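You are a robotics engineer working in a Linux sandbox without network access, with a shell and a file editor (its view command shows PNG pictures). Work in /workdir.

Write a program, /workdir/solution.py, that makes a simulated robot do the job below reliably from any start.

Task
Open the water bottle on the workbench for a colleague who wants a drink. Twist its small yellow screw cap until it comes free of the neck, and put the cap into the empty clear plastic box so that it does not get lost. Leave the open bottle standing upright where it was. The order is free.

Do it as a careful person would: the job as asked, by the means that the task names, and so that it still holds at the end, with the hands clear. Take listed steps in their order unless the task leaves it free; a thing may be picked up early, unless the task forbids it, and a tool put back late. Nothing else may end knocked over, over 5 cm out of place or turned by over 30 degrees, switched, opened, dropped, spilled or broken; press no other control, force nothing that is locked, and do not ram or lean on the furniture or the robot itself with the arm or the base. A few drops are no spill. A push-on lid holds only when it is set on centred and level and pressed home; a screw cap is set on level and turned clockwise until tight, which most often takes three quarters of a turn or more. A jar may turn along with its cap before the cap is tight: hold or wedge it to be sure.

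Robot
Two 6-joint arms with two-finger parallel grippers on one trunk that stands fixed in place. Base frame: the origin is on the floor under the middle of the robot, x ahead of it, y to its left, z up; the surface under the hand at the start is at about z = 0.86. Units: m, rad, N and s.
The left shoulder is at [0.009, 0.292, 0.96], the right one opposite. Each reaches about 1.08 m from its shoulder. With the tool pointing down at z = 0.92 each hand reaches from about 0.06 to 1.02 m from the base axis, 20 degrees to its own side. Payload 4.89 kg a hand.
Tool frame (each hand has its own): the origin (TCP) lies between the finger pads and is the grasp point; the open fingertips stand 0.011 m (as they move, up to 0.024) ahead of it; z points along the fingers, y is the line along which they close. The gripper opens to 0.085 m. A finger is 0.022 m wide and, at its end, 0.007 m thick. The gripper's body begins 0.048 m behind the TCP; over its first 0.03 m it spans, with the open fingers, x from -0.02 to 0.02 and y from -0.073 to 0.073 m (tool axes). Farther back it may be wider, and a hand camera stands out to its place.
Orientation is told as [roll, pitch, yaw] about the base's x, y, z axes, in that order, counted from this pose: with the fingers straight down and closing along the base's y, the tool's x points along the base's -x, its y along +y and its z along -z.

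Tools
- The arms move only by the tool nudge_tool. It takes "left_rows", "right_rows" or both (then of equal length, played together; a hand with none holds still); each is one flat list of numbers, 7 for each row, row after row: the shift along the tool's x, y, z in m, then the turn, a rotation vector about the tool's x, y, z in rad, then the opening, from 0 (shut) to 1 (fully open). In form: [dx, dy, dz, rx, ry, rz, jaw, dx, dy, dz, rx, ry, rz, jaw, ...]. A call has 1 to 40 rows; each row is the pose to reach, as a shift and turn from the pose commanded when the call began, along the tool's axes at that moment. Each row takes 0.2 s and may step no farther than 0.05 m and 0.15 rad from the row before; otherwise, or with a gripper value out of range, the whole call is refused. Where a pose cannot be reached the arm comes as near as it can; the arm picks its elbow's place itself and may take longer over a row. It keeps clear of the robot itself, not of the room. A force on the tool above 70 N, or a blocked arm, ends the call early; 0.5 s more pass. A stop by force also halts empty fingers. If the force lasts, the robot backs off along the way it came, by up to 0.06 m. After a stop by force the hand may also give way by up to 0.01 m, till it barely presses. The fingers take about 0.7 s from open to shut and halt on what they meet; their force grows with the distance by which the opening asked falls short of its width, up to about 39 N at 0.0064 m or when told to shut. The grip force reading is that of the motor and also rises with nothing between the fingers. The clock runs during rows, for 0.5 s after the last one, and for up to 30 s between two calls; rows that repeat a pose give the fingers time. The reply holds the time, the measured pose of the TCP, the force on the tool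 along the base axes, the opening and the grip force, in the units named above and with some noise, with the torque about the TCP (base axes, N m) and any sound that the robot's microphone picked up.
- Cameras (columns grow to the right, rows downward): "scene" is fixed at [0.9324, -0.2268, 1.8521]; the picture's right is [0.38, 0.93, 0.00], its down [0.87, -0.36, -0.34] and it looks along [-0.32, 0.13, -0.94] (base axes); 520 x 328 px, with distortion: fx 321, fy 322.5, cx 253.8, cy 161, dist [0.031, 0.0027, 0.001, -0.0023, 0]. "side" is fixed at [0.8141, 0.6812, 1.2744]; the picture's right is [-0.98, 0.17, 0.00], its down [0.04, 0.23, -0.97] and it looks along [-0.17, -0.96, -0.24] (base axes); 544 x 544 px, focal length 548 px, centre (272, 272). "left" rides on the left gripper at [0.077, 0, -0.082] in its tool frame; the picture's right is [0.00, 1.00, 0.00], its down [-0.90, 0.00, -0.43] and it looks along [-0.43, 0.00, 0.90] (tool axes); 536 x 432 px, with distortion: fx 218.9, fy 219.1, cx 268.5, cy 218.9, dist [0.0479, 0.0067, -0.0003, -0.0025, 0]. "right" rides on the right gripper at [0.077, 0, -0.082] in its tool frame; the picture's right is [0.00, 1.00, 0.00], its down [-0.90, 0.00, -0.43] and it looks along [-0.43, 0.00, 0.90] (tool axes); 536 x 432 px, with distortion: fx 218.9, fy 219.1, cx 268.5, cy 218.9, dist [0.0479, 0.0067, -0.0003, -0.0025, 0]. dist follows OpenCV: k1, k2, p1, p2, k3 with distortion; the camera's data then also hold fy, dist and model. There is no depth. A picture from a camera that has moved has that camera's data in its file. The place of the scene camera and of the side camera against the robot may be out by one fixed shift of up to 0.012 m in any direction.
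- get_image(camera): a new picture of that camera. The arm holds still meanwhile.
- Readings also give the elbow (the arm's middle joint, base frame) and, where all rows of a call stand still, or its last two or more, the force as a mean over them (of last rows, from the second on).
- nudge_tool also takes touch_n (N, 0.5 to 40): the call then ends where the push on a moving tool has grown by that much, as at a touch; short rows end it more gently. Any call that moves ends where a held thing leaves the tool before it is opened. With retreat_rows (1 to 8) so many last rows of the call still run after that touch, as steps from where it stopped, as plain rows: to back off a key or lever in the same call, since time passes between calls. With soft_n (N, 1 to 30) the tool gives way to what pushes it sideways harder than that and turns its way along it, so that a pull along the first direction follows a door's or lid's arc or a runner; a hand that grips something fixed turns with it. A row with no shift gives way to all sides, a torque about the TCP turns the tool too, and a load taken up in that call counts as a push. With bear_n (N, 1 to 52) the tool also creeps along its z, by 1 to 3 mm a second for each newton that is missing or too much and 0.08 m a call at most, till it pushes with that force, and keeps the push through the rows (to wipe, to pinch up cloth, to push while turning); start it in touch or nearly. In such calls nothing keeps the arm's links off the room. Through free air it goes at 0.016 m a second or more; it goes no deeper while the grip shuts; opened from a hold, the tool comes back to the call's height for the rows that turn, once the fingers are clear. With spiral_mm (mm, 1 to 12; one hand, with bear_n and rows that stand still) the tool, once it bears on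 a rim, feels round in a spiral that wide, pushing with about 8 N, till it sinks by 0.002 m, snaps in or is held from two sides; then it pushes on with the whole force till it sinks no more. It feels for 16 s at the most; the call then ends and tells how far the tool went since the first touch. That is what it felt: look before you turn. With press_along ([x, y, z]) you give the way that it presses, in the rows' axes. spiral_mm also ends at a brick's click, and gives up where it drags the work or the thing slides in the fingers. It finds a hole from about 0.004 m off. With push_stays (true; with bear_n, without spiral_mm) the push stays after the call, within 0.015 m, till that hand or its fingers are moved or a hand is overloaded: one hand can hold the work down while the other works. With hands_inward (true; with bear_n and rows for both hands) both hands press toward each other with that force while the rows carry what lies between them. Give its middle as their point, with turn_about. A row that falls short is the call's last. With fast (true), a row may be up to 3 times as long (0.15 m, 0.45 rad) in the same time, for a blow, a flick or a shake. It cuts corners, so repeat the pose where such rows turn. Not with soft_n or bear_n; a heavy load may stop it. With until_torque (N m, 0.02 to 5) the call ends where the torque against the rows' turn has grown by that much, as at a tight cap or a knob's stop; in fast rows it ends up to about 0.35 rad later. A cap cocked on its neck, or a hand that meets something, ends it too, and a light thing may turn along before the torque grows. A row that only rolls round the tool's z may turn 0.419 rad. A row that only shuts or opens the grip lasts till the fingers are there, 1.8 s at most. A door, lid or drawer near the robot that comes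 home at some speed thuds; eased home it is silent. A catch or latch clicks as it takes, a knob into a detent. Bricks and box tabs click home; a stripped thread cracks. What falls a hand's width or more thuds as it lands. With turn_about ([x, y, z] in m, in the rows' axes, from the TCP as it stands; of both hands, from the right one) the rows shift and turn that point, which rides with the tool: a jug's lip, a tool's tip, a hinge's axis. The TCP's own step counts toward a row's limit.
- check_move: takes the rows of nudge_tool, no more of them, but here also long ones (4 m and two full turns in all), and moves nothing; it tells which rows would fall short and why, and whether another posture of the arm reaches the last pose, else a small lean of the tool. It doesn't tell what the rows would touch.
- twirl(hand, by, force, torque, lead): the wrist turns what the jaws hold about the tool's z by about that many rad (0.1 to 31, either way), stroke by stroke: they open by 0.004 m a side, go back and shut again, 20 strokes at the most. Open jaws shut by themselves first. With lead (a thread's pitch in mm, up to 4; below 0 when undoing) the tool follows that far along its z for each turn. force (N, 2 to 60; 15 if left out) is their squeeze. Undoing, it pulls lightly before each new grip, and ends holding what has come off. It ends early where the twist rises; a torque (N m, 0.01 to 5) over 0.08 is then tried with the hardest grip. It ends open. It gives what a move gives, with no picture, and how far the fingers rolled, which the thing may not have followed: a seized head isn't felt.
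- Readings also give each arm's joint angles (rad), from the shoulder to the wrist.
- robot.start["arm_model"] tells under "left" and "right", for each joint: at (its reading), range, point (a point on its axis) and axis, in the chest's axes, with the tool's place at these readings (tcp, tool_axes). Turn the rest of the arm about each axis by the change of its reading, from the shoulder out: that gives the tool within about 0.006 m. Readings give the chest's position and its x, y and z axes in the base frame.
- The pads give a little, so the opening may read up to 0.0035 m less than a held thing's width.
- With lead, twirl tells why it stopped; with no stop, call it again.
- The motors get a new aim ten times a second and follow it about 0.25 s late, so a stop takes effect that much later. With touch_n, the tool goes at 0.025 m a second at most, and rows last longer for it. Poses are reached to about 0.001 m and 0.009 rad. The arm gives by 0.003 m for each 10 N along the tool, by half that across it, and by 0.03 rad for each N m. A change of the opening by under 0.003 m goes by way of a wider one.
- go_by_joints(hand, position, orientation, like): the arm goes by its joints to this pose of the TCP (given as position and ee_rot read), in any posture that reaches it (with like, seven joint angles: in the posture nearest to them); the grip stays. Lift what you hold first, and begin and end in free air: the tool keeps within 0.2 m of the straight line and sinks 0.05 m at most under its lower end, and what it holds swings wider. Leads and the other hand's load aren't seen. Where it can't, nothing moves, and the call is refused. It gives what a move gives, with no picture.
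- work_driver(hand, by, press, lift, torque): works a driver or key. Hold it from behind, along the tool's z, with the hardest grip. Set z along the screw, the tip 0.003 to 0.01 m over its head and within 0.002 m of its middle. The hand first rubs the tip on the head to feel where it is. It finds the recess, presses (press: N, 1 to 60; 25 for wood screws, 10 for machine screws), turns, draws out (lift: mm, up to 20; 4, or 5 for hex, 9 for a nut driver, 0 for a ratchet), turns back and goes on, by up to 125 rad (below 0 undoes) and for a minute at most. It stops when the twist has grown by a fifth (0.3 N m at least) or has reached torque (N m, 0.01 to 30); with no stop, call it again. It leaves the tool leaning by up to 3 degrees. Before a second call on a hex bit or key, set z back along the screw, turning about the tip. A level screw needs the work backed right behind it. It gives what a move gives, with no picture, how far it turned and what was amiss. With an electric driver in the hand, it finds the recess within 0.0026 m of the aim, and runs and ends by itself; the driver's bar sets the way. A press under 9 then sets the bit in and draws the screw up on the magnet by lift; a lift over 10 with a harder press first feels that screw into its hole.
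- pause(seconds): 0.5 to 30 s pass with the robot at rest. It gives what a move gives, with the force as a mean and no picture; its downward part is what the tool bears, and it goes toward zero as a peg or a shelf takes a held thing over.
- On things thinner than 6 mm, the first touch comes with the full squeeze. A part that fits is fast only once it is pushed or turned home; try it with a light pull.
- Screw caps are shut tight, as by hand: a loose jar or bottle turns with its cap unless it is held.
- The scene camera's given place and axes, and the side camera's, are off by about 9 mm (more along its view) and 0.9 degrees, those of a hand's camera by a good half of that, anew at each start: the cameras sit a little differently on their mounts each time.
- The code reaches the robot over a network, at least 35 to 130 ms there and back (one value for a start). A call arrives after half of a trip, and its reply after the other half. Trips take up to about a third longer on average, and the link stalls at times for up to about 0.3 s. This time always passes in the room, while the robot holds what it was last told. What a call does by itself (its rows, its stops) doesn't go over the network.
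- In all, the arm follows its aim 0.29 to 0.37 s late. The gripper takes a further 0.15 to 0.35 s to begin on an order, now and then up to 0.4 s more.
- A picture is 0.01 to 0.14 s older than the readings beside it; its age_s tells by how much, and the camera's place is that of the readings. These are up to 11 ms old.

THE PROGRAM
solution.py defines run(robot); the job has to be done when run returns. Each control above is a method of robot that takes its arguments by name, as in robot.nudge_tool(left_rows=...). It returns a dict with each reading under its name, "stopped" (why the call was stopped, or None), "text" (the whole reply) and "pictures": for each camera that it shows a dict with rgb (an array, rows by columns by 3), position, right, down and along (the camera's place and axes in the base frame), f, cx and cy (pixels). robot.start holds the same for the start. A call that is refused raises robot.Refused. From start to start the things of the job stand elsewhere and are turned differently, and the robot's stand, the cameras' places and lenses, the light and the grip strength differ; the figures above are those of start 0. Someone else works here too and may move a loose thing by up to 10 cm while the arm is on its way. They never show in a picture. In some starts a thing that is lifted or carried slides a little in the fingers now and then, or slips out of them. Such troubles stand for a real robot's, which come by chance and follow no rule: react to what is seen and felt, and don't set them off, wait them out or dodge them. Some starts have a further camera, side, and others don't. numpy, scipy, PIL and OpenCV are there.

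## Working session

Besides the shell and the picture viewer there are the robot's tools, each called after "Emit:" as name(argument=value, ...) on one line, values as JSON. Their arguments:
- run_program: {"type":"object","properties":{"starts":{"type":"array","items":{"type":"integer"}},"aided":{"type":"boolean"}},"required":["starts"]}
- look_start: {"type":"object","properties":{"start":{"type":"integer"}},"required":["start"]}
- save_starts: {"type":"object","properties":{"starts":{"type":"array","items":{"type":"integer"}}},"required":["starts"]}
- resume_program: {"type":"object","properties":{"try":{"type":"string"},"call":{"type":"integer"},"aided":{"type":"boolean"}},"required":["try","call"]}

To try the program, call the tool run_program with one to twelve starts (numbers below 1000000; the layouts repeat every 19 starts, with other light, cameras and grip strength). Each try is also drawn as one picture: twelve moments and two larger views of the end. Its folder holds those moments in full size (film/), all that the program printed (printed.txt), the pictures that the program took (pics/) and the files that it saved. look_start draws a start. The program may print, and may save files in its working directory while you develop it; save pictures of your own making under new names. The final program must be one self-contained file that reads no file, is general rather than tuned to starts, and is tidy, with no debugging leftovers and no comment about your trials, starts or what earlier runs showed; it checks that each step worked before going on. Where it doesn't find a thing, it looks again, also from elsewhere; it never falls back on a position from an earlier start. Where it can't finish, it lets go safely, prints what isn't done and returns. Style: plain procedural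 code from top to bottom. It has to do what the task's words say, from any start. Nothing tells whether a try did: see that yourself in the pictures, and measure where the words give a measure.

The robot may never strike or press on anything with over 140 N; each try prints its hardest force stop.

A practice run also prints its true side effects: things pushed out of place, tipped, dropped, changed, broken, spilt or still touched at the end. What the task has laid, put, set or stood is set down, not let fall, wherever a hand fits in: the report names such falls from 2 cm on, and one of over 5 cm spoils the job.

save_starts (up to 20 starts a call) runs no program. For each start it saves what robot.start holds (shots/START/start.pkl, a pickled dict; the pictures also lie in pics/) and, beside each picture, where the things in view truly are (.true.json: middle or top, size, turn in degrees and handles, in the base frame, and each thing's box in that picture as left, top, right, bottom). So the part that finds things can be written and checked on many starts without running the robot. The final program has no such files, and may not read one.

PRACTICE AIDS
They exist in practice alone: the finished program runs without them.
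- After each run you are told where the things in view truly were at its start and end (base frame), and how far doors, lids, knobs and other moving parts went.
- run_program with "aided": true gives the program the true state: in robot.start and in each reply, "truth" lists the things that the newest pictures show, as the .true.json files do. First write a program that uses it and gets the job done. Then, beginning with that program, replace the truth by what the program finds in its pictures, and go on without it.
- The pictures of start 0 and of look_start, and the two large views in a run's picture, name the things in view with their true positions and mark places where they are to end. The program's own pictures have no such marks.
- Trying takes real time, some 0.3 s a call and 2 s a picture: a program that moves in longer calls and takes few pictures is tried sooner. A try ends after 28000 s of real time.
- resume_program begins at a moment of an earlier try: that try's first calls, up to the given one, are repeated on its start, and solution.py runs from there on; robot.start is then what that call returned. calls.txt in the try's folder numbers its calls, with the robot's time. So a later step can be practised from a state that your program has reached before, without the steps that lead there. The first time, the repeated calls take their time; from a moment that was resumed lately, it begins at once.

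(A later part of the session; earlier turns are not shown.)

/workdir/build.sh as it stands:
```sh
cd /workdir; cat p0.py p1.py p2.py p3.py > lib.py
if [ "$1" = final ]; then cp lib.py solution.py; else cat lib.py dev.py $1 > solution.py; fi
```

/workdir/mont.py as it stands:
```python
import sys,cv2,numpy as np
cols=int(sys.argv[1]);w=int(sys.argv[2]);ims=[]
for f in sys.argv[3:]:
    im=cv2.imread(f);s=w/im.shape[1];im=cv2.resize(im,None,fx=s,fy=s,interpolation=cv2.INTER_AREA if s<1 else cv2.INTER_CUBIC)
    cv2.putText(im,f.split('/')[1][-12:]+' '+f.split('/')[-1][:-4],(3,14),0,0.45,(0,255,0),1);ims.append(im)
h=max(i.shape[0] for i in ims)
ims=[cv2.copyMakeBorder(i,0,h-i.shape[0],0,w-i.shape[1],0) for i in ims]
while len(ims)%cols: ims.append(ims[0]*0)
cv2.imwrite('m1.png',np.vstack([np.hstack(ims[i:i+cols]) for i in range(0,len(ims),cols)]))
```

```bash
cd /workdir && sh build.sh final && cp solution.py final_v3.py && awk 'length>120' solution.py; grep -n "open(\|INJECT\|_LOG\|truth\|pickle\|import \|print(" solution.py; python3 - <<'E'
import ast,re
s=open('solution.py').read(); t=ast.parse(s)
names=[n.name for n in t.body if isinstance(n,(ast.FunctionDef,ast.ClassDef))]+[x.id for n in t.body if isinstance(n,ast.Assign) for tt in n.targets for x in ast.walk(tt) if isinstance(x,ast.Name)]
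print('unused',[n for n in names if len(re.findall(r'\b'+n+r'\b',s))<2], len(s.splitlines()))
E
sed -n '/the steps of the job/,$p' solution.py
```

```text
7:from itertools import chain, combinations
9:import cv2
10:import numpy as np
11:from scipy.spatial.transform import Rotation
1007:            print("The cap is not seen on the bench; it may have fallen back onto the neck.")
1056:        print(f"Stopped: {trouble}.")
1062:        print(f"Not done: the hands are not clear ({trouble}).")
1066:    print(f"Not done: {'; '.join(undone)}." if undone else "The bottle stands open and its cap lies in the box.")
unused ['run'] 1066
# ---------------------------------------------------------------- the steps of the job

def shut_on_bottle(job, holder):
    """Bring the fingers up to the bottle before they squeeze. Returns whether they hold it."""
    set_jaw(job, holder, 2 * BOTTLE_RADIUS + 0.006)
    set_jaw(job, holder, 0)
    return holds_bottle(job, holder)


def take_hold(job, holder):
    """Close the holding hand round the bottle, checking from above on the way that the bottle is still there."""
    twister, hold = other(holder), plan_hold(job, holder)
    if hold is None:
        return False
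    way = hold_way(job["bottle"], hold[1])
    travel(job, holder, way[0])
    gauge_camera(job, holder)
    if box_moved(job, look(job, "scene"), 0.04) or not bottle_stays(job, twister):
        return False
    job["holder"], job["hold"] = holder, (holder, hold[1])
    go(job, holder, way[1:2], 0.02)
    if bottle_stays(job, twister):
        go(job, holder, way[2:], 0.01)
        if bottle_stays(job, twister) and shut_on_bottle(job, holder):
            return True
    leave_bottle(job)
    return False


def shift_bottle(job, shift):
    """Lift the held bottle until the hand bears its weight, and stand it down again this far away."""
    holder = job["holder"]
    start = pose_of(job, holder)
    goal = start + [*shift, 0, 0, 0, 0]
    for height in (0.012, 0.018, 0.024):
        go(job, holder, [start + height * UP], 0.003)
        if job["now"][holder + "_force"][2] < -1.5:
            break
    go(job, holder, [goal + height * UP], 0.004)
    move(job, holder, [goal - 0.002 * UP], 0.002, touch_n=7)
    job["bottle"], job["bottle shift"] = job["bottle"] + shift, job["bottle shift"] + shift


def bring_within_reach(job, twister):
    """Have the holding hand bring the bottle near enough for the other."""
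    arm = job["arms"][twister]
    for shift in free_shifts(job, bearing_to(arm, job["bottle"]) + np.pi):
        if plan_hover(arm, job["bottle"] + shift)[2] > CAP_TOP + 0.045:
            shift_bottle(job, shift)
            return
    raise Trouble("the cap is out of reach")


def leave_bottle(job, away=(0, 0)):
    """Stand the bottle where it was, or this far away from there, open the hand gently and draw it back.
    Notes whether the bottle is seen to stand."""
    holder, shift = job["holder"], away - job["bottle shift"]
    if shift.any() and holds_bottle(job, holder):
        shift_bottle(job, shift)
    if job["jaws"][holder] == 0:
        set_jaw(job, holder, 2 * BOTTLE_RADIUS + 0.003)
        set_jaw(job, holder, FULL_OPEN)
    pose = pose_of(job, holder)
    along = axes_of(pose)[:, 2]
    hold = pose[:3] + along * (HOLD_HEIGHT - pose[2]) / along[2]
    way = hold_way(hold[:2], pose[5])
    go(job, holder, way[1:2], 0.015)
    job["bottle stands"] = collar_seen(job, look(job, holder))
    go(job, holder, way[:1], 0.025)
    job["holder"] = None


def move_open_bottle(job, away):
    """Take the open bottle by the same grip as before and stand it this far away from its own place."""
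    holder, bearing = job["hold"]
    way = hold_way(job["bottle"], bearing)
    travel(job, other(holder), PARK[other(holder)])
    set_jaw(job, holder, FULL_OPEN)
    travel(job, holder, way[0])
    job["holder"] = holder
    go(job, holder, way[1:2], 0.02)
    if collar_seen(job, look(job, holder)):
        go(job, holder, way[2:], 0.01)
        shut_on_bottle(job, holder)
    leave_bottle(job, away)
    travel(job, holder, PARK[holder])


def make_room(job, place):
    """Stand the bottle aside, with some room to spare, if that lets a hand get at the cap that lies here."""
    x, y = job["bottle"] - place[:2]
    for shift in free_shifts(job, np.arctan2(y, x)):
        trials = [{**job, "bottle": job["bottle"] + share * shift} for share in (0.7, 1)]
        if any(all(plan_pick(trial, hand, place) and plan_put(trial, hand) for trial in trials) for hand in HANDS):
            move_open_bottle(job, job["bottle shift"] + shift)
            return


def hold_bottle(job):
    """Bring one hand over the cap and the other round the bottle. Returns the upper hand."""
    refuted = []
    for _ in range(8):
        twister = choose_twister(job)
        travel(job, other(twister), PARK[other(twister)])
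        place = cap_below(job, twister)
        if place is None:
            refuted.append(job["bottle"])
            find_bottle(job, refuted[1:])
            continue
        moved = np.linalg.norm(place - job["bottle"]) > 0.025
        job["bottle"] = place
        if moved or not gauge_cap(job, twister) or np.linalg.norm(place - job["bottle"]) > 0.02:
            continue
        if (reaches_cap(job, twister) or choose_twister(job) == twister) and take_hold(job, other(twister)):
            return twister
    raise Trouble("the bottle could not be taken hold of")


def lift_cap(job, hand, height):
    """Pull the gripped cap up lightly. Returns False if the thread still holds it."""
    pose = pose_of(job, hand)
    caught = move(job, hand, [pose + (height - pose[2]) * UP], 0.005, touch_n=8)
    return not caught or job["now"][hand + "_opening"] < 0.008


def unscrew(job, hand):
    """Feel for the cap's top, take it by its rim and turn it off. Ends with the cap lifted clear of the neck."""
    for attempt in range(5):
        if attempt or not bottle_stays(job, hand):
            gauge_cap(job, hand)
        if not reaches_cap(job, hand):
            bring_within_reach(job, hand)
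            continue
        over = plan_hover(job["arms"][hand], job["bottle"])
        go(job, hand, [over])
        set_jaw(job, hand, 0)
        touched = move(job, hand, [over + (CAP_TOP + SHUT_TIPS - 0.01 - over[2]) * UP], 0.003, touch_n=3)
        top = measured(job, hand)[0][2] - SHUT_TIPS
        go(job, hand, [over + (top + SHUT_TIPS + 0.006 - over[2]) * UP])
        set_jaw(job, hand, 0.048)
        if touched and abs(top - CAP_TOP) < 0.012:
            blocked = move(job, hand, [over + (top + GRIP_OVER_CAP - over[2]) * UP], 0.005, touch_n=6)
            if not blocked and abs(set_jaw(job, hand, 0) - 2 * CAP_RADIUS) < 0.006:
                if job["cap off"] and lift_cap(job, hand, over[2]):
                    return
                job["now"] = job["robot"].twirl(hand=hand, by=-13.0, force=40, torque=2.0, lead=-3.0)
                set_jaw(job, hand, 0)
                if lift_cap(job, hand, over[2]):
                    return
        set_jaw(job, hand, 0.06)
        pose = pose_of(job, hand)
        go(job, hand, [pose + (over[2] - pose[2]) * UP])
    raise Trouble("the cap does not come off")


def set_down(job, hand, pose):
    """From above the pose, lower the cap until it rests, and let go only then. Returns whether it was set down."""
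    move(job, hand, [above_of(pose, -0.008)], 0.005, touch_n=4)
    rests = measured(job, hand)[0][2] - pose[2] < 0.016 and holds_cap(job, hand)
    if rests:
        set_jaw(job, hand, RELEASE_OPEN)
    go(job, hand, [above_of(pose, 0.1)], 0.015)
    return rests


def grip_lying_cap(job, hand, pose):
    """Feel for the surface on both sides of the cap, shut the fingers just clear of it, and rise again."""
    go(job, hand, [above_of(pose, 0.1)])
    move(job, hand, [above_of(pose, -0.014)], 0.005, touch_n=4)
    height = measured(job, hand)[0][2] - pose[2]
    if height < 0.02:
        go(job, hand, [above_of(pose, height + 0.002 + 0.0033 * np.cos(np.linalg.norm(pose[3:5])))])
        set_jaw(job, hand, 0)
        if not holds_cap(job, hand):
            set_jaw(job, hand, PICK_OPEN)
    go(job, hand, [above_of(pose, 0.1)], 0.015)


def pick_up(job, place, well_seen):
    """Try to pick up the cap that lies about here, with the hand that can best bring it to the box.
    Returns that hand, or None if neither can get there."""
    options = []
    for hand in HANDS:
        pick, put = plan_pick(job, hand, place), plan_put(job, hand)
        if pick:
            options.append((pick[0] + (put[0] if put else -0.1), hand, pick[1]))
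    if not options:
        return None
    _, hand, pose = max(options, key=lambda option: option[0])
    travel(job, other(hand), PARK[other(hand)])
    set_jaw(job, hand, PICK_OPEN)
    for tolerance in (0.006, 0.009, 0.012, 0.015):
        travel(job, hand, above_of(pose, 0.1))
        picture = look(job, hand)
        box_shifted = box_moved(job, picture, tolerance)
        near = [(score, p) for score, p in loose_caps(job, picture)
                if np.linalg.norm(p - place) < (0.13 if score > 0.65 else 0.04)]
        if not near:
            break
        score, seen = near[0]
        shift = np.zeros(3) if well_seen and score < 0.75 else seen - place
        place, well_seen = place + shift, well_seen or score > 0.75
        if np.linalg.norm(shift) < tolerance and not box_shifted:
            grip_lying_cap(job, hand, pose + [*shift, 0, 0, 0])
            break
        pick = plan_pick(job, hand, place)
        if pick is None:
            break
        pose = pick[1]
    return hand


def lay_aside(job, hand):
    """Set the cap down on a bare spot of the bench that both hands reach."""
    for spot in bare_spots(job)[:60]:
        plans = [plan_pick(job, h, spot) for h in (hand, other(hand))]
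        if all(plan and plan[0] > 0.02 for plan in plans):
            if travel(job, hand, above_of(plans[0][1], 0.1)):
                set_down(job, hand, plans[0][1])
            return


def put_in_box(job, hand):
    """Carry the cap over the box, look where the box is now, and set the cap on its floor. Returns whether it did."""
    found_again = False
    for tolerance in (0.004, 0.007, 0.01, 0.013, 0.016):
        put = plan_put(job, hand)
        if put is None or not travel(job, hand, above_of(put[1], 0.1)):
            return False
        moved = box_moved(job, look(job, hand), tolerance)
        if moved is None and not found_again:
            find_box(job)
            found_again = True
        elif not moved:
            return set_down(job, hand, put[1])
    return False


def in_box(job, place):
    return place[2] < TABLE + BOX_HEIGHT / 2 and out_of_box(place, job["box"]) < -0.01


def find_loose_cap(job, hand, missed):
    """Where the cap lies and whether it was seen well, or None. Places outside the box at which two tries have failed
    are passed over."""
    if job["jaws"][hand] == 0:
        set_jaw(job, hand, PICK_OPEN)
    for picture in chain([look(job, hand)], views(job)):
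        close_by = picture["position"][2] < TABLE + 0.4
        for score, place in loose_caps(job, picture):
            if score > 0.62 and (in_box(job, place) or sum(np.linalg.norm(place - p) < 0.02 for p in missed) < 2):
                box_moved(job, picture, 0.004 if close_by else 0.04)
                return place, close_by and score > 0.75
    return None


def open_bottle(job):
    """Hold the bottle, take its cap off and let the bottle go. Returns the hand that took the cap."""
    twister = hold_bottle(job)
    unscrew(job, twister)
    job["cap off"] = True
    leave_bottle(job)
    travel(job, other(twister), PARK[other(twister)])
    return twister


def stow_cap(job, hand):
    """Get the cap into the box: hand it over by the bench if the other hand has more room, fetch it if it slips."""
    set_in, missed = False, []
    for _ in range(20):
        if holds_cap(job, hand):
            box_moved(job, look(job, "scene"), 0.04)
            own, others = plan_put(job, hand), plan_put(job, other(hand))
            if not own and not others:
                raise Trouble("the box is out of reach")
            if others and (not own or own[0] < min(0.01, others[0] - 0.004)):
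                lay_aside(job, hand)
            set_in, missed = holds_cap(job, hand) and put_in_box(job, hand), []
            continue
        sighting = find_loose_cap(job, hand, missed)
        if sighting is None:
            print("The cap is not seen on the bench; it may have fallen back onto the neck.")
            hand = open_bottle(job)
            continue
        place, well_seen = sighting
        if in_box(job, place) and (set_in or len(missed) > 1):
            return
        if not in_box(job, place) and not any(plan_pick(job, h, place) for h in HANDS):
            make_room(job, place)
        hand, set_in = pick_up(job, place, well_seen) or hand, False
        missed.append(place)
    raise Trouble("the cap could not be brought into the box")


def let_go(job):
    """Leave everything at rest, the bottle in its own place and the hands clear."""
    for hand in HANDS:
        if hand != job["holder"] and not (job["cap off"] and holds_cap(job, hand)):
            set_jaw(job, hand, PICK_OPEN)
    if job["holder"]:
        leave_bottle(job)
    for hand in HANDS:
        if holds_cap(job, hand):
            travel(job, other(hand), PARK[other(hand)])
            lay_aside(job, hand)
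    if job["bottle shift"].any():
        move_open_bottle(job, (0, 0))
    for hand in HANDS:
        travel(job, hand, PARK[hand])


def check_bottle(job):
    """Take a last look from the side to see whether the open bottle still stands in its place."""
    holder, bearing = job["hold"]
    travel(job, holder, hold_way(job["bottle"], bearing)[0])
    job["bottle stands"] = collar_seen(job, look(job, holder))
    travel(job, holder, PARK[holder])


def run(robot):
    job = {"robot": robot, "now": robot.start, "arms": {hand: arm_sizes(robot.start, hand) for hand in HANDS},
           "jaws": {hand: FULL_OPEN for hand in HANDS}, "camera shift": {hand: np.zeros(3) for hand in HANDS},
           "bottle": None, "bottle shift": np.zeros(2), "box": None, "holder": None, "hold": None,
           "cap off": False, "cap in box": False, "bottle stands": True}
    try:
        find_bottle(job)
        find_box(job)
        stow_cap(job, open_bottle(job))
        job["cap in box"] = True
    except (Trouble, robot.Refused) as trouble:
        print(f"Stopped: {trouble}.")
    try:
        let_go(job)
        if job["cap off"] and job["bottle stands"]:
            check_bottle(job)
    except (Trouble, robot.Refused) as trouble:
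        print(f"Not done: the hands are not clear ({trouble}).")
    checks = {"the bottle is not open": job["cap off"], "the cap is not in the box": job["cap in box"],
              "the bottle was not seen standing in its place": job["bottle stands"] and not job["bottle shift"].any()}
    undone = [text for text, done in checks.items() if not done]
    print(f"Not done: {'; '.join(undone)}." if undone else "The bottle stands open and its cap lies in the box.")
```

Emit:
run_program(starts=[300,301,302,303,304,305,306,307,308,309,310,311])

```text
start 300: the program ran to its end; ended at 134 s after 61 calls; force stops 0; side effects: none; picture: runs/030_start300/film.png
truly, at the start (base frame, m): water bottle middle [0.547, -0.081, 0.966], turned 19.0 degrees; lid middle [0.547, -0.081, 1.07], turned 19.0 degrees; plastic box middle [0.887, -0.04, 0.893], turned -124.0 degrees
truly, at the end (base frame, m): water bottle middle [0.547, -0.082, 0.966], turned 18.0 degrees; lid middle [0.875, -0.06, 0.87], turned -128.0 degrees; plastic box middle [0.887, -0.04, 0.893], turned -124.0 degrees
truly, parts that move: spray trigger turns from 0 (shut) to 17 (open) degrees: -0 at the start, -0 to -0 on the way, -0 at the end
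The bottle stands open and its cap lies in the box.

start 301: the program ran to its end; ended at 129 s after 60 calls; force stops 0; side effects: none; picture: runs/030_start301/film.png
truly, at the start (base frame, m): water bottle middle [0.509, -0.164, 0.966], turned -74.0 degrees; lid middle [0.509, -0.164, 1.07], turned -74.0 degrees; plastic box middle [0.509, 0.243, 0.893], turned 45.0 degrees
truly, at the end (base frame, m): water bottle middle [0.509, -0.164, 0.966], turned -75.0 degrees; lid middle [0.508, 0.239, 0.87], turned 132.0 degrees; plastic box middle [0.509, 0.243, 0.893], turned 45.0 degrees
truly, parts that move: spray trigger turns from 0 (shut) to 17 (open) degrees: -0 at the start, -0 to -0 on the way, -0 at the end; kitchen scale tare button slides from 0 (shut) to 2 (open) mm: -0 at the start, -0 to -0 on the way, -0 at the end; second drawer cabinet drawer slides from 0 (shut) to 395 (open) mm: 0 at the start, 0 to 0 on the way, 0 at the end; third drawer cabinet drawer slides from 0 (shut) to 395 (open) mm: 0 at the start, 0 to 0 on the way, 0 at the end
The bottle stands open and its cap lies in the box.

start 302: the program ran to its end; ended at 184 s after 79 calls; force stops 0; side effects: none; picture: runs/030_start302/film.png
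truly, at the start (base frame, m): water bottle middle [0.736, -0.122, 0.966], turned -114.0 degrees; lid middle [0.736, -0.122, 1.07], turned -114.0 degrees; plastic box middle [0.969, -0.004, 0.893], turned -92.0 degrees
truly, at the end (base frame, m): water bottle middle [0.736, -0.122, 0.966], turned -113.0 degrees; lid middle [0.975, -0.006, 0.87], turned -118.0 degrees; plastic box middle [0.969, -0.004, 0.893], turned -92.0 degrees
truly, parts that move: spray trigger turns from 0 (shut) to 17 (open) degrees: -0 at the start, -0 to -0 on the way, -0 at the end; kitchen scale tare button slides from 0 (shut) to 2 (open) mm: -0 at the start, -0 to -0 on the way, -0 at the end; third drawer cabinet drawer slides from 0 (shut) to 395 (open) mm: 0 at the start, 0 to 0 on the way, 0 at the end
The bottle stands open and its cap lies in the box.

start 303: the program ran to its end; ended at 142 s after 63 calls; force stops 0; side effects: none; picture: runs/030_start303/film.png
truly, at the start (base frame, m): water bottle middle [0.508, 0.195, 0.966], turned -4.0 degrees; lid middle [0.508, 0.195, 1.07], turned -4.0 degrees; plastic box middle [0.987, 0.091, 0.893], turned -176.0 degrees
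truly, at the end (base frame, m): water bottle middle [0.509, 0.195, 0.966], turned -4.0 degrees; lid middle [0.992, 0.09, 0.87], turned 17.0 degrees; plastic box middle [0.987, 0.091, 0.893], turned -176.0 degrees
truly, parts that move: kitchen scale tare button slides from 0 (shut) to 2 (open) mm: -0 at the start, -0 to -0 on the way, -0 at the end; spray trigger turns from 0 (shut) to 17 (open) degrees: -0 at the start, -0 to -0 on the way, -0 at the end
The bottle stands open and its cap lies in the box.

start 304: the program ran to its end; ended at 177 s after 75 calls; force stops 0; side effects: none; picture: runs/030_start304/film.png
truly, at the start (base frame, m): water bottle middle [0.841, -0.179, 0.966], turned -13.0 degrees; lid middle [0.841, -0.179, 1.07], turned -14.0 degrees; plastic box middle [0.913, -0.017, 0.893], turned -30.0 degrees
truly, at the end (base frame, m): water bottle middle [0.841, -0.179, 0.966], turned -14.0 degrees; lid middle [0.914, -0.015, 0.87], turned -30.0 degrees; plastic box middle [0.913, -0.017, 0.893], turned -30.0 degrees
truly, parts that move: spray trigger turns from 0 (shut) to 17 (open) degrees: -0 at the start, -0 to -0 on the way, -0 at the end; kitchen scale tare button slides from 0 (shut) to 2 (open) mm: -0 at the start, -0 to -0 on the way, -0 at the end
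The bottle stands open and its cap lies in the box.

start 305: the program ran to its end; ended at 127 s after 62 calls; force stops 0; side effects: none; picture: runs/030_start305/film.png
truly, at the start (base frame, m): water bottle middle [0.687, -0.011, 0.966], turned 158.0 degrees; lid middle [0.687, -0.011, 1.07], turned 158.0 degrees; plastic box middle [0.922, 0.058, 0.893], turned 87.0 degrees
truly, at the end (base frame, m): water bottle middle [0.687, -0.011, 0.966], turned 158.0 degrees; lid middle [0.942, 0.052, 0.87], turned 113.0 degrees; plastic box middle [0.922, 0.058, 0.893], turned 87.0 degrees
truly, parts that move: spray trigger turns from 0 (shut) to 17 (open) degrees: -0 at the start, -0 to -0 on the way, -0 at the end
The bottle stands open and its cap lies in the box.

start 306: the program ran to its end; ended at 144 s after 64 calls; force stops 0; side effects: none; picture: runs/030_start306/film.png
truly, at the start (base frame, m): water bottle middle [0.545, -0.199, 0.966], turned -113.0 degrees; lid middle [0.545, -0.199, 1.07], turned -113.0 degrees; plastic box middle [0.534, 0.053, 0.893], turned 6.0 degrees
truly, at the end (base frame, m): water bottle middle [0.546, -0.198, 0.966], turned -111.0 degrees; lid middle [0.532, 0.052, 0.87], turned 85.0 degrees; plastic box middle [0.534, 0.053, 0.893], turned 6.0 degrees
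The bottle stands open and its cap lies in the box.

start 307: the program ran to its end; ended at 148 s after 59 calls; force stops 0; side effects: none; picture: runs/030_start307/film.png
truly, at the start (base frame, m): water bottle middle [0.297, 0.002, 0.966], turned -91.0 degrees; lid middle [0.297, 0.002, 1.07], turned -91.0 degrees; plastic box middle [0.913, 0.097, 0.893], turned -53.0 degrees
truly, at the end (base frame, m): water bottle middle [0.298, 0.003, 0.966], turned -93.0 degrees; lid middle [0.903, 0.114, 0.87], turned 80.0 degrees; plastic box middle [0.913, 0.097, 0.893], turned -53.0 degrees
truly, parts that move: spray trigger turns from 0 (shut) to 17 (open) degrees: -0 at the start, -0 to -0 on the way, -0 at the end
The bottle stands open and its cap lies in the box.

start 308: the program ran to its end; ended at 136 s after 62 calls; force stops 0; side effects: none; picture: runs/030_start308/film.png
truly, at the start (base frame, m): water bottle middle [0.515, -0.083, 0.966], turned 60.0 degrees; lid middle [0.515, -0.083, 1.07], turned 60.0 degrees; plastic box middle [0.866, -0.088, 0.893], turned -111.0 degrees
truly, at the end (base frame, m): water bottle middle [0.515, -0.084, 0.966], turned 60.0 degrees; lid middle [0.867, -0.091, 0.87], turned -105.0 degrees; plastic box middle [0.866, -0.088, 0.893], turned -111.0 degrees
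truly, parts that move: spray trigger turns from 0 (shut) to 17 (open) degrees: -0 at the start, -0 to -0 on the way, -0 at the end
The bottle stands open and its cap lies in the box.

start 309: the program ran to its end; ended at 126 s after 58 calls; force stops 0; side effects: none; picture: runs/030_start309/film.png
truly, at the start (base frame, m): water bottle middle [0.598, -0.128, 0.966], turned 22.0 degrees; lid middle [0.598, -0.128, 1.07], turned 22.0 degrees; plastic box middle [0.935, 0.03, 0.893], turned -81.0 degrees
truly, at the end (base frame, m): water bottle middle [0.598, -0.128, 0.966], turned 23.0 degrees; lid middle [0.959, 0.012, 0.87], turned -16.0 degrees; plastic box middle [0.935, 0.03, 0.893], turned -81.0 degrees
truly, parts that move: spray trigger turns from 0 (shut) to 17 (open) degrees: -0 at the start, -0 to -0 on the way, -0 at the end
The bottle stands open and its cap lies in the box.

start 310: the program ran to its end; ended at 131 s after 57 calls; force stops 0; side effects: none; picture: runs/030_start310/film.png
truly, at the start (base frame, m): water bottle middle [0.516, -0.065, 0.966], turned 104.0 degrees; lid middle [0.516, -0.065, 1.07], turned 104.0 degrees; plastic box middle [0.728, -0.147, 0.893], turned 78.0 degrees
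truly, at the end (base frame, m): water bottle middle [0.516, -0.066, 0.966], turned 103.0 degrees; lid middle [0.726, -0.147, 0.87], turned -49.0 degrees; plastic box middle [0.728, -0.147, 0.893], turned 78.0 degrees
truly, parts that move: spray trigger turns from 0 (shut) to 17 (open) degrees: -0 at the start, -0 to -0 on the way, -0 at the end
The bottle stands open and its cap lies in the box.

start 311: the program ran to its end; ended at 136 s after 57 calls; force stops 0; side effects: none; picture: runs/030_start311/film.png
truly, at the start (base frame, m): water bottle middle [0.594, 0.02, 0.966], turned 121.0 degrees; lid middle [0.594, 0.02, 1.07], turned 121.0 degrees; plastic box middle [0.919, -0.173, 0.893], turned -63.0 degrees
truly, at the end (base frame, m): water bottle middle [0.594, 0.018, 0.966], turned 121.0 degrees; lid middle [0.918, -0.173, 0.87], turned -128.0 degrees; plastic box middle [0.919, -0.173, 0.893], turned -63.0 degrees
truly, parts that move: spray trigger turns from 0 (shut) to 17 (open) degrees: -0 at the start, -0 to -0 on the way, -0 at the end
The bottle stands open and its cap lies in the box.
```

```bash
cd /workdir && cmp solution.py final_v3.py && cmp solution.py runs/030_start300/solution.py && echo same; ls runs | tail -3
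```

```text
same
030_start309
030_start310
030_start311
```

Emit:
run_program(starts=[312,313,314,315,316,317,318,7421,90533,271828,555001,914159])

```text
start 312: the program ran to its end; ended at 137 s after 60 calls; force stops 0; side effects: none; picture: runs/031_start312/film.png
truly, at the start (base frame, m): water bottle middle [0.474, -0.148, 0.966], turned -29.0 degrees; lid middle [0.474, -0.148, 1.07], turned -29.0 degrees; plastic box middle [0.858, -0.13, 0.893], turned 52.0 degrees
truly, at the end (base frame, m): water bottle middle [0.474, -0.148, 0.966], turned -29.0 degrees; lid middle [0.854, -0.13, 0.87], turned 151.0 degrees; plastic box middle [0.858, -0.13, 0.893], turned 52.0 degrees
truly, parts that move: spray trigger turns from 0 (shut) to 17 (open) degrees: -0 at the start, -0 to -0 on the way, -0 at the end
The bottle stands open and its cap lies in the box.

start 313: the program ran to its end; ended at 132 s after 59 calls; force stops 0; side effects: none; picture: runs/031_start313/film.png
truly, at the start (base frame, m): water bottle middle [0.518, 0.186, 0.966], turned 38.0 degrees; lid middle [0.518, 0.186, 1.07], turned 38.0 degrees; plastic box middle [0.611, -0.056, 0.893], turned -55.0 degrees; kitchen scale tare button middle [0.657, 0.408, 0.879], slid to -0.0 (shut 0.0, open 0.002)
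truly, at the end (base frame, m): water bottle middle [0.518, 0.187, 0.966], turned 38.0 degrees; lid middle [0.609, -0.055, 0.87], turned -156.0 degrees; plastic box middle [0.611, -0.056, 0.893], turned -55.0 degrees
truly, parts that move: kitchen scale tare button slides from 0 (shut) to 2 (open) mm: -0 at the start, -0 to -0 on the way, -0 at the end; spray trigger turns from 0 (shut) to 17 (open) degrees: -0 at the start, -0 to -0 on the way, -0 at the end
The bottle stands open and its cap lies in the box.

start 314: the program ran to its end; ended at 136 s after 60 calls; force stops 0; side effects: none; picture: runs/031_start314/film.png
truly, at the start (base frame, m): water bottle middle [0.644, 0.044, 0.966], turned 147.0 degrees; lid middle [0.644, 0.044, 1.07], turned 147.0 degrees; plastic box middle [0.917, -0.151, 0.893], turned 38.0 degrees
truly, at the end (base frame, m): water bottle middle [0.645, 0.044, 0.966], turned 147.0 degrees; lid middle [0.898, -0.165, 0.87], turned -28.0 degrees; plastic box middle [0.917, -0.151, 0.893], turned 38.0 degrees
truly, parts that move: kitchen scale tare button slides from 0 (shut) to 2 (open) mm: -0 at the start, -0 to -0 on the way, -0 at the end
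The bottle stands open and its cap lies in the box.

start 315: the program ran to its end; ended at 133 s after 61 calls; force stops 0; side effects: none; picture: runs/031_start315/film.png
truly, at the start (base frame, m): water bottle middle [0.566, -0.123, 0.966], turned -98.0 degrees; lid middle [0.566, -0.123, 1.07], turned -98.0 degrees; plastic box middle [0.805, -0.185, 0.893], turned 53.0 degrees
truly, at the end (base frame, m): water bottle middle [0.566, -0.124, 0.966], turned -99.0 degrees; lid middle [0.802, -0.184, 0.87], turned 82.0 degrees; plastic box middle [0.805, -0.185, 0.893], turned 53.0 degrees
truly, parts that move: spray trigger turns from 0 (shut) to 17 (open) degrees: -0 at the start, -0 to -0 on the way, -0 at the end
The bottle stands open and its cap lies in the box.

start 316: the program ran to its end; ended at 131 s after 55 calls; force stops 0; side effects: none; picture: runs/031_start316/film.png
truly, at the start (base frame, m): water bottle middle [0.578, -0.072, 0.966], turned -153.0 degrees; lid middle [0.578, -0.072, 1.07], turned -153.0 degrees; plastic box middle [0.68, 0.082, 0.893], turned 76.0 degrees
truly, at the end (base frame, m): water bottle middle [0.578, -0.072, 0.966], turned -153.0 degrees; lid middle [0.682, 0.083, 0.87], turned -14.0 degrees; plastic box middle [0.68, 0.082, 0.893], turned 76.0 degrees
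truly, parts that move: spray trigger turns from 0 (shut) to 17 (open) degrees: -0 at the start, -0 to -0 on the way, -0 at the end; kitchen scale tare button slides from 0 (shut) to 2 (open) mm: -0 at the start, -0 to -0 on the way, -0 at the end
The bottle stands open and its cap lies in the box.

start 317: the program ran to its end; ended at 129 s after 59 calls; force stops 0; side effects: none; picture: runs/031_start317/film.png
truly, at the start (base frame, m): water bottle middle [0.579, -0.16, 0.966], turned -42.0 degrees; lid middle [0.579, -0.16, 1.07], turned -42.0 degrees; plastic box middle [0.746, -0.162, 0.893], turned -86.0 degrees
truly, at the end (base frame, m): water bottle middle [0.579, -0.16, 0.966], turned -42.0 degrees; lid middle [0.747, -0.163, 0.87], turned -168.0 degrees; plastic box middle [0.746, -0.162, 0.893], turned -86.0 degrees
truly, parts that move: spray trigger turns from 0 (shut) to 17 (open) degrees: -0 at the start, -0 to -0 on the way, -0 at the end
The bottle stands open and its cap lies in the box.

start 318: the program ran to its end; ended at 128 s after 54 calls; force stops 0; side effects: none; picture: runs/031_start318/film.png
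truly, at the start (base frame, m): water bottle middle [0.54, -0.124, 0.966], turned 98.0 degrees; lid middle [0.54, -0.124, 1.07], turned 98.0 degrees; plastic box middle [0.702, -0.114, 0.893], turned -50.0 degrees
truly, at the end (base frame, m): water bottle middle [0.541, -0.124, 0.966], turned 98.0 degrees; lid middle [0.7, -0.115, 0.87], turned -70.0 degrees; plastic box middle [0.702, -0.114, 0.893], turned -50.0 degrees
truly, parts that move: spray trigger turns from 0 (shut) to 17 (open) degrees: -0 at the start, -0 to -0 on the way, -0 at the end
The bottle stands open and its cap lies in the box.

start 7421: the program ran to its end; ended at 129 s after 55 calls; force stops 0; side effects: none; picture: runs/031_start7421/film.png
truly, at the start (base frame, m): water bottle middle [0.566, -0.123, 0.966], turned -98.0 degrees; lid middle [0.566, -0.123, 1.07], turned -98.0 degrees; plastic box middle [0.805, -0.185, 0.893], turned 53.0 degrees
truly, at the end (base frame, m): water bottle middle [0.566, -0.123, 0.966], turned -99.0 degrees; lid middle [0.802, -0.186, 0.87], turned 82.0 degrees; plastic box middle [0.805, -0.185, 0.893], turned 53.0 degrees
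truly, parts that move: spray trigger turns from 0 (shut) to 17 (open) degrees: -0 at the start, -0 to -0 on the way, -0 at the end
The bottle stands open and its cap lies in the box.

start 90533: the program ran to its end; ended at 193 s after 82 calls; force stops 0; side effects: none; picture: runs/031_start90533/film.png
truly, at the start (base frame, m): water bottle middle [0.736, -0.122, 0.966], turned -114.0 degrees; lid middle [0.736, -0.122, 1.07], turned -114.0 degrees; plastic box middle [0.969, -0.004, 0.893], turned -92.0 degrees
truly, at the end (base frame, m): water bottle middle [0.736, -0.122, 0.966], turned -114.0 degrees; lid middle [0.969, -0.027, 0.87], turned 76.0 degrees; plastic box middle [0.969, -0.004, 0.893], turned -92.0 degrees
truly, parts that move: spray trigger turns from 0 (shut) to 17 (open) degrees: -0 at the start, -0 to -0 on the way, -0 at the end; kitchen scale tare button slides from 0 (shut) to 2 (open) mm: -0 at the start, -0 to -0 on the way, -0 at the end
The bottle stands open and its cap lies in the box.

start 271828: the program ran to its end; ended at 133 s after 56 calls; force stops 0; side effects: none; picture: runs/031_start271828/film.png
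truly, at the start (base frame, m): water bottle middle [0.54, -0.124, 0.966], turned 98.0 degrees; lid middle [0.54, -0.124, 1.07], turned 98.0 degrees; plastic box middle [0.702, -0.114, 0.893], turned -50.0 degrees
truly, at the end (base frame, m): water bottle middle [0.541, -0.125, 0.966], turned 97.0 degrees; lid middle [0.698, -0.116, 0.87], turned -74.0 degrees; plastic box middle [0.702, -0.114, 0.893], turned -50.0 degrees
truly, parts that move: spray trigger turns from 0 (shut) to 17 (open) degrees: -0 at the start, -0 to -0 on the way, -0 at the end
The bottle stands open and its cap lies in the box.

start 555001: the program ran to its end; ended at 134 s after 57 calls; force stops 0; side effects: none; picture: runs/031_start555001/film.png
truly, at the start (base frame, m): water bottle middle [0.566, -0.123, 0.966], turned -98.0 degrees; lid middle [0.566, -0.123, 1.07], turned -98.0 degrees; plastic box middle [0.805, -0.185, 0.893], turned 53.0 degrees
truly, at the end (base frame, m): water bottle middle [0.566, -0.124, 0.966], turned -99.0 degrees; lid middle [0.8, -0.186, 0.87], turned 81.0 degrees; plastic box middle [0.805, -0.185, 0.893], turned 53.0 degrees
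truly, parts that move: spray trigger turns from 0 (shut) to 17 (open) degrees: -0 at the start, -0 to -0 on the way, -0 at the end
The bottle stands open and its cap lies in the box.

start 914159: the program ran to its end; ended at 131 s after 59 calls; force stops 0; side effects: none; picture: runs/031_start914159/film.png
truly, at the start (base frame, m): water bottle middle [0.578, -0.072, 0.966], turned -153.0 degrees; lid middle [0.578, -0.072, 1.07], turned -153.0 degrees; plastic box middle [0.68, 0.082, 0.893], turned 76.0 degrees
truly, at the end (base frame, m): water bottle middle [0.578, -0.072, 0.966], turned -153.0 degrees; lid middle [0.686, 0.1, 0.87], turned 75.0 degrees; plastic box middle [0.68, 0.082, 0.893], turned 76.0 degrees
truly, parts that move: spray trigger turns from 0 (shut) to 17 (open) degrees: -0 at the start, -0 to -0 on the way, -0 at the end; kitchen scale tare button slides from 0 (shut) to 2 (open) mm: -0 at the start, -0 to -0 on the way, -0 at the end
The bottle stands open and its cap lies in the box.
```

```bash
cd /workdir && cmp solution.py final_v3.py && echo same; for d in runs/030_* runs/031_*; do echo -n "$(basename $d): "; ls $d/pics | grep png | sed 's/^[0-9]*_//; s/.png//' | cut -c1 | tr -d '\n'; echo -n "  twirls $(grep -c twirl $d/calls.txt)  side $(ls $d/pics | grep -c 'side.png')"; echo; done; ls runs/031_start90533/film; python3 mont.py 6 300 $(for d in runs/030_* runs/031_*; do ls $d/pics/*left.png $d/pics/*right.png | sort | tail -2 | head -1; done)
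```

```text
same
030_start300: lrssssrrrrrlsrrrrlsrrrl  twirls 1  side 1
030_start301: lrssssrrrrrlsrrrrlsrrrl  twirls 1  side 1
030_start302: lrssssrrrrrlsrrrrlssrlsllll  twirls 1  side 1
030_start303: lrsssslllllrsllllrslllr  twirls 1  side 1
030_start304: lrssssrrrrrlsrrrrlssrlsllll  twirls 1  side 1
030_start305: lrsssslllllrsllllrslllr  twirls 1  side 1
030_start306: lrssssrlllllrsllllrsllr  twirls 1  side 1
030_start307: lrsssslllllrsllllrslllr  twirls 1  side 1
030_start308: lrssssrrrrrlsrrrrlsrrrl  twirls 1  side 1
030_start309: lrssssllllllrsllllrslllr  twirls 1  side 1
030_start310: lrssssrrrrrlsrrrrlsrrrl  twirls 1  side 1
030_start311: lrssssrrrrrrlsrrrrlsrrl  twirls 1  side 1
031_start271828: lrsssslllllrsllllrslllr  twirls 1  side 1
031_start312: lrssssrrrrrlsrrrrlsrrl  twirls 1  side 1
031_start313: lrsssslllllrsllllrslllr  twirls 1  side 1
031_start314: lrssssrrrrrlsrrrrlsrrrl  twirls 1  side 1
031_start315: lrssssrrrrrlsrrrrlsrrrl  twirls 1  side 1
031_start316: lrsssslllllrsllllrsllr  twirls 1  side 1
031_start317: lrssssrrrrrlsrrrrlsrrrl  twirls 1  side 1
031_start318: lrsssslllllrsllllrsllr  twirls 1  side 1
031_start555001: lrssssrrrrrlsrrrrlsrrl  twirls 1  side 1
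031_start7421: lrssssrrrrrlsrrrrlsrrrl  twirls 1  side 1
031_start90533: lrssssrrrrrlsrrrrlssrlsllll  twirls 1  side 1
031_start914159: lrssssrrrrrlsrrrrlsrrl  twirls 1  side 1
00_0s.png
01_6s.png
02_17s.png
03_32s.png
04_54s.png
05_85s.png
06_102s.png
07_105s.png
08_132s.png
09_153s.png
10_171s.png
11_193s.png
```

View /workdir/m1.png

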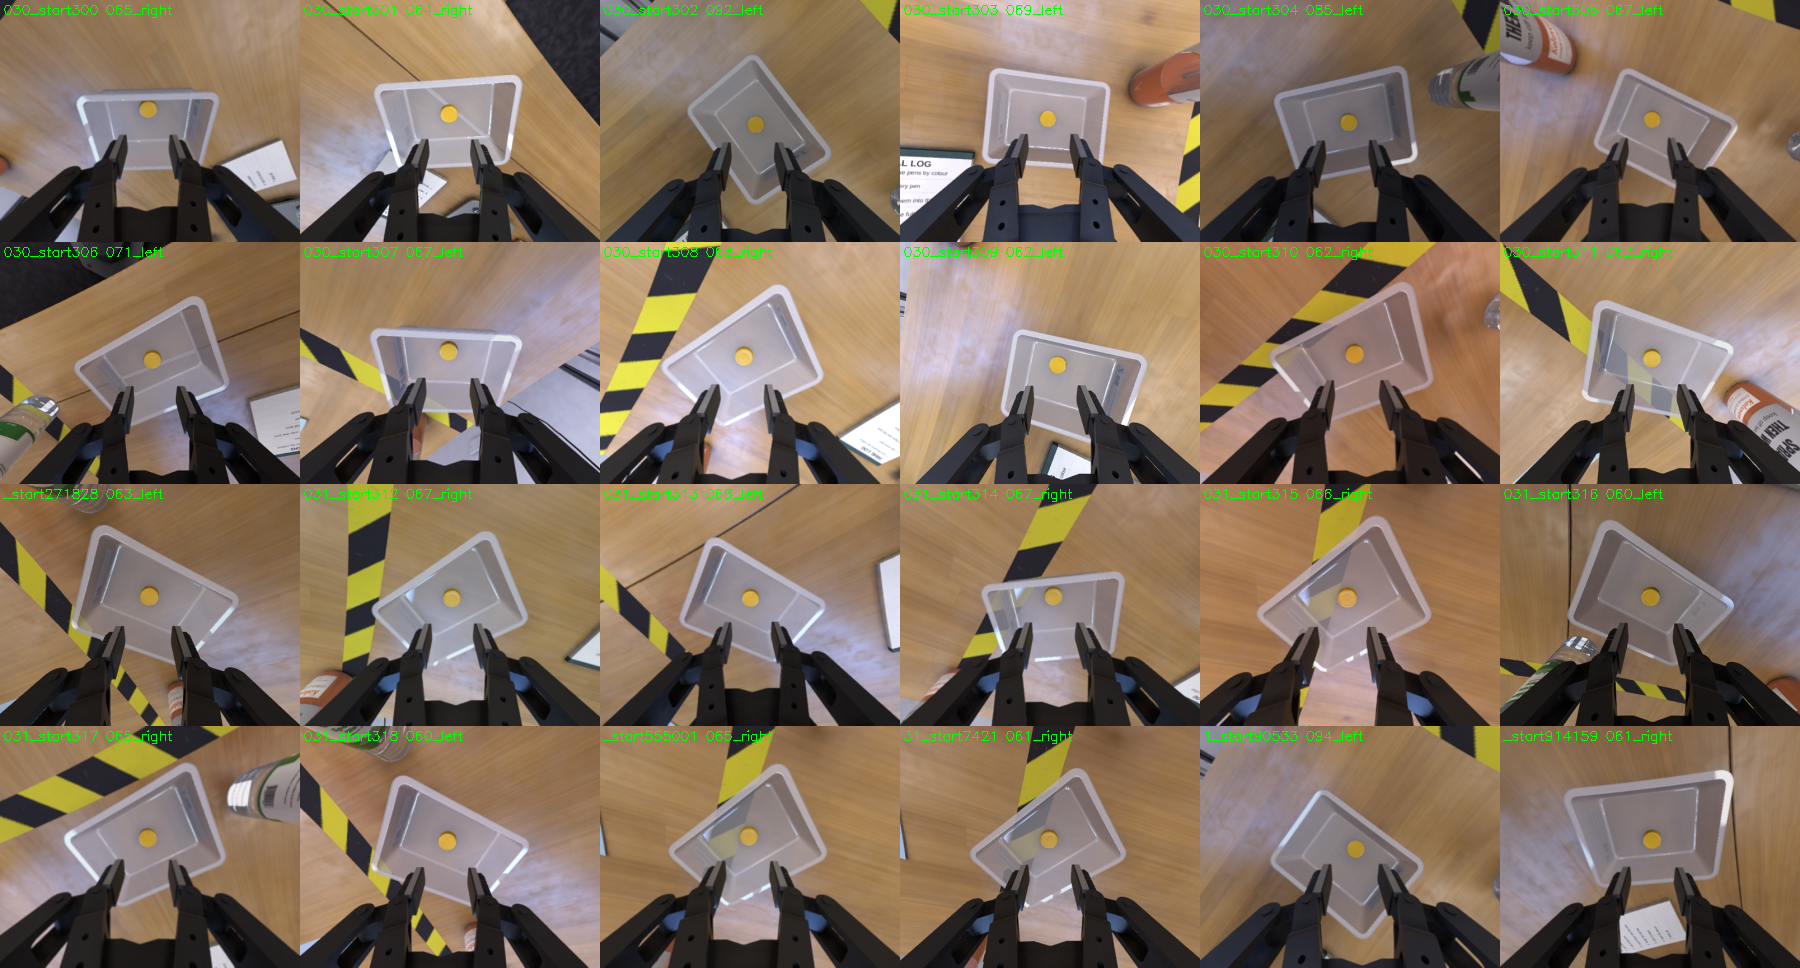

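View /workdir/runs/031_start90533/film.png

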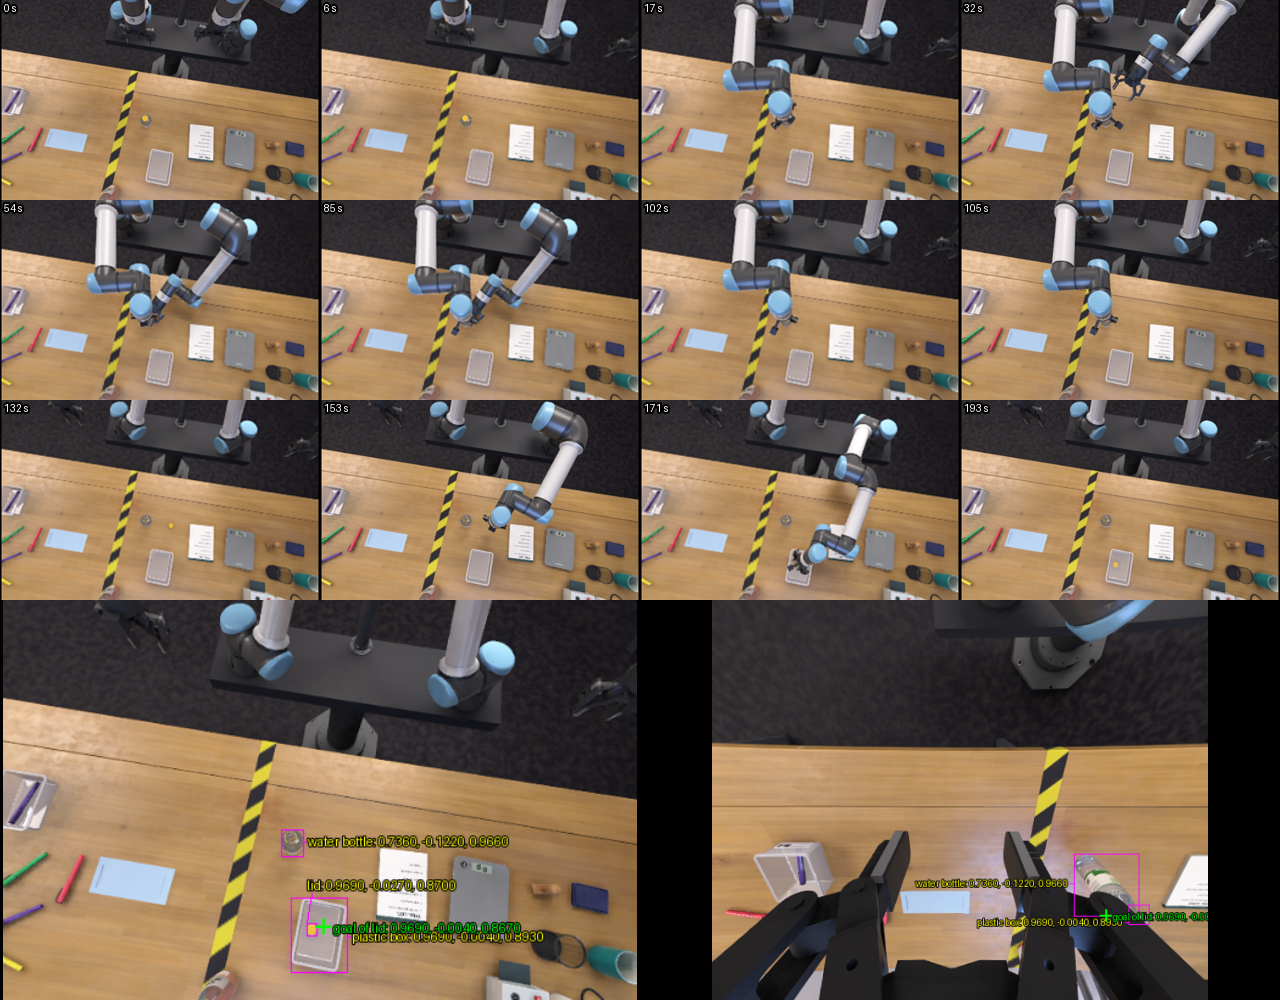

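```bash
cd /workdir && cmp solution.py final_v3.py && echo same && python3 -m py_compile solution.py && wc -l solution.py && grep -nE "truth|open\(|imwrite|pickle|\.save\(" solution.py | head
```

```text
same
1066 solution.py
```

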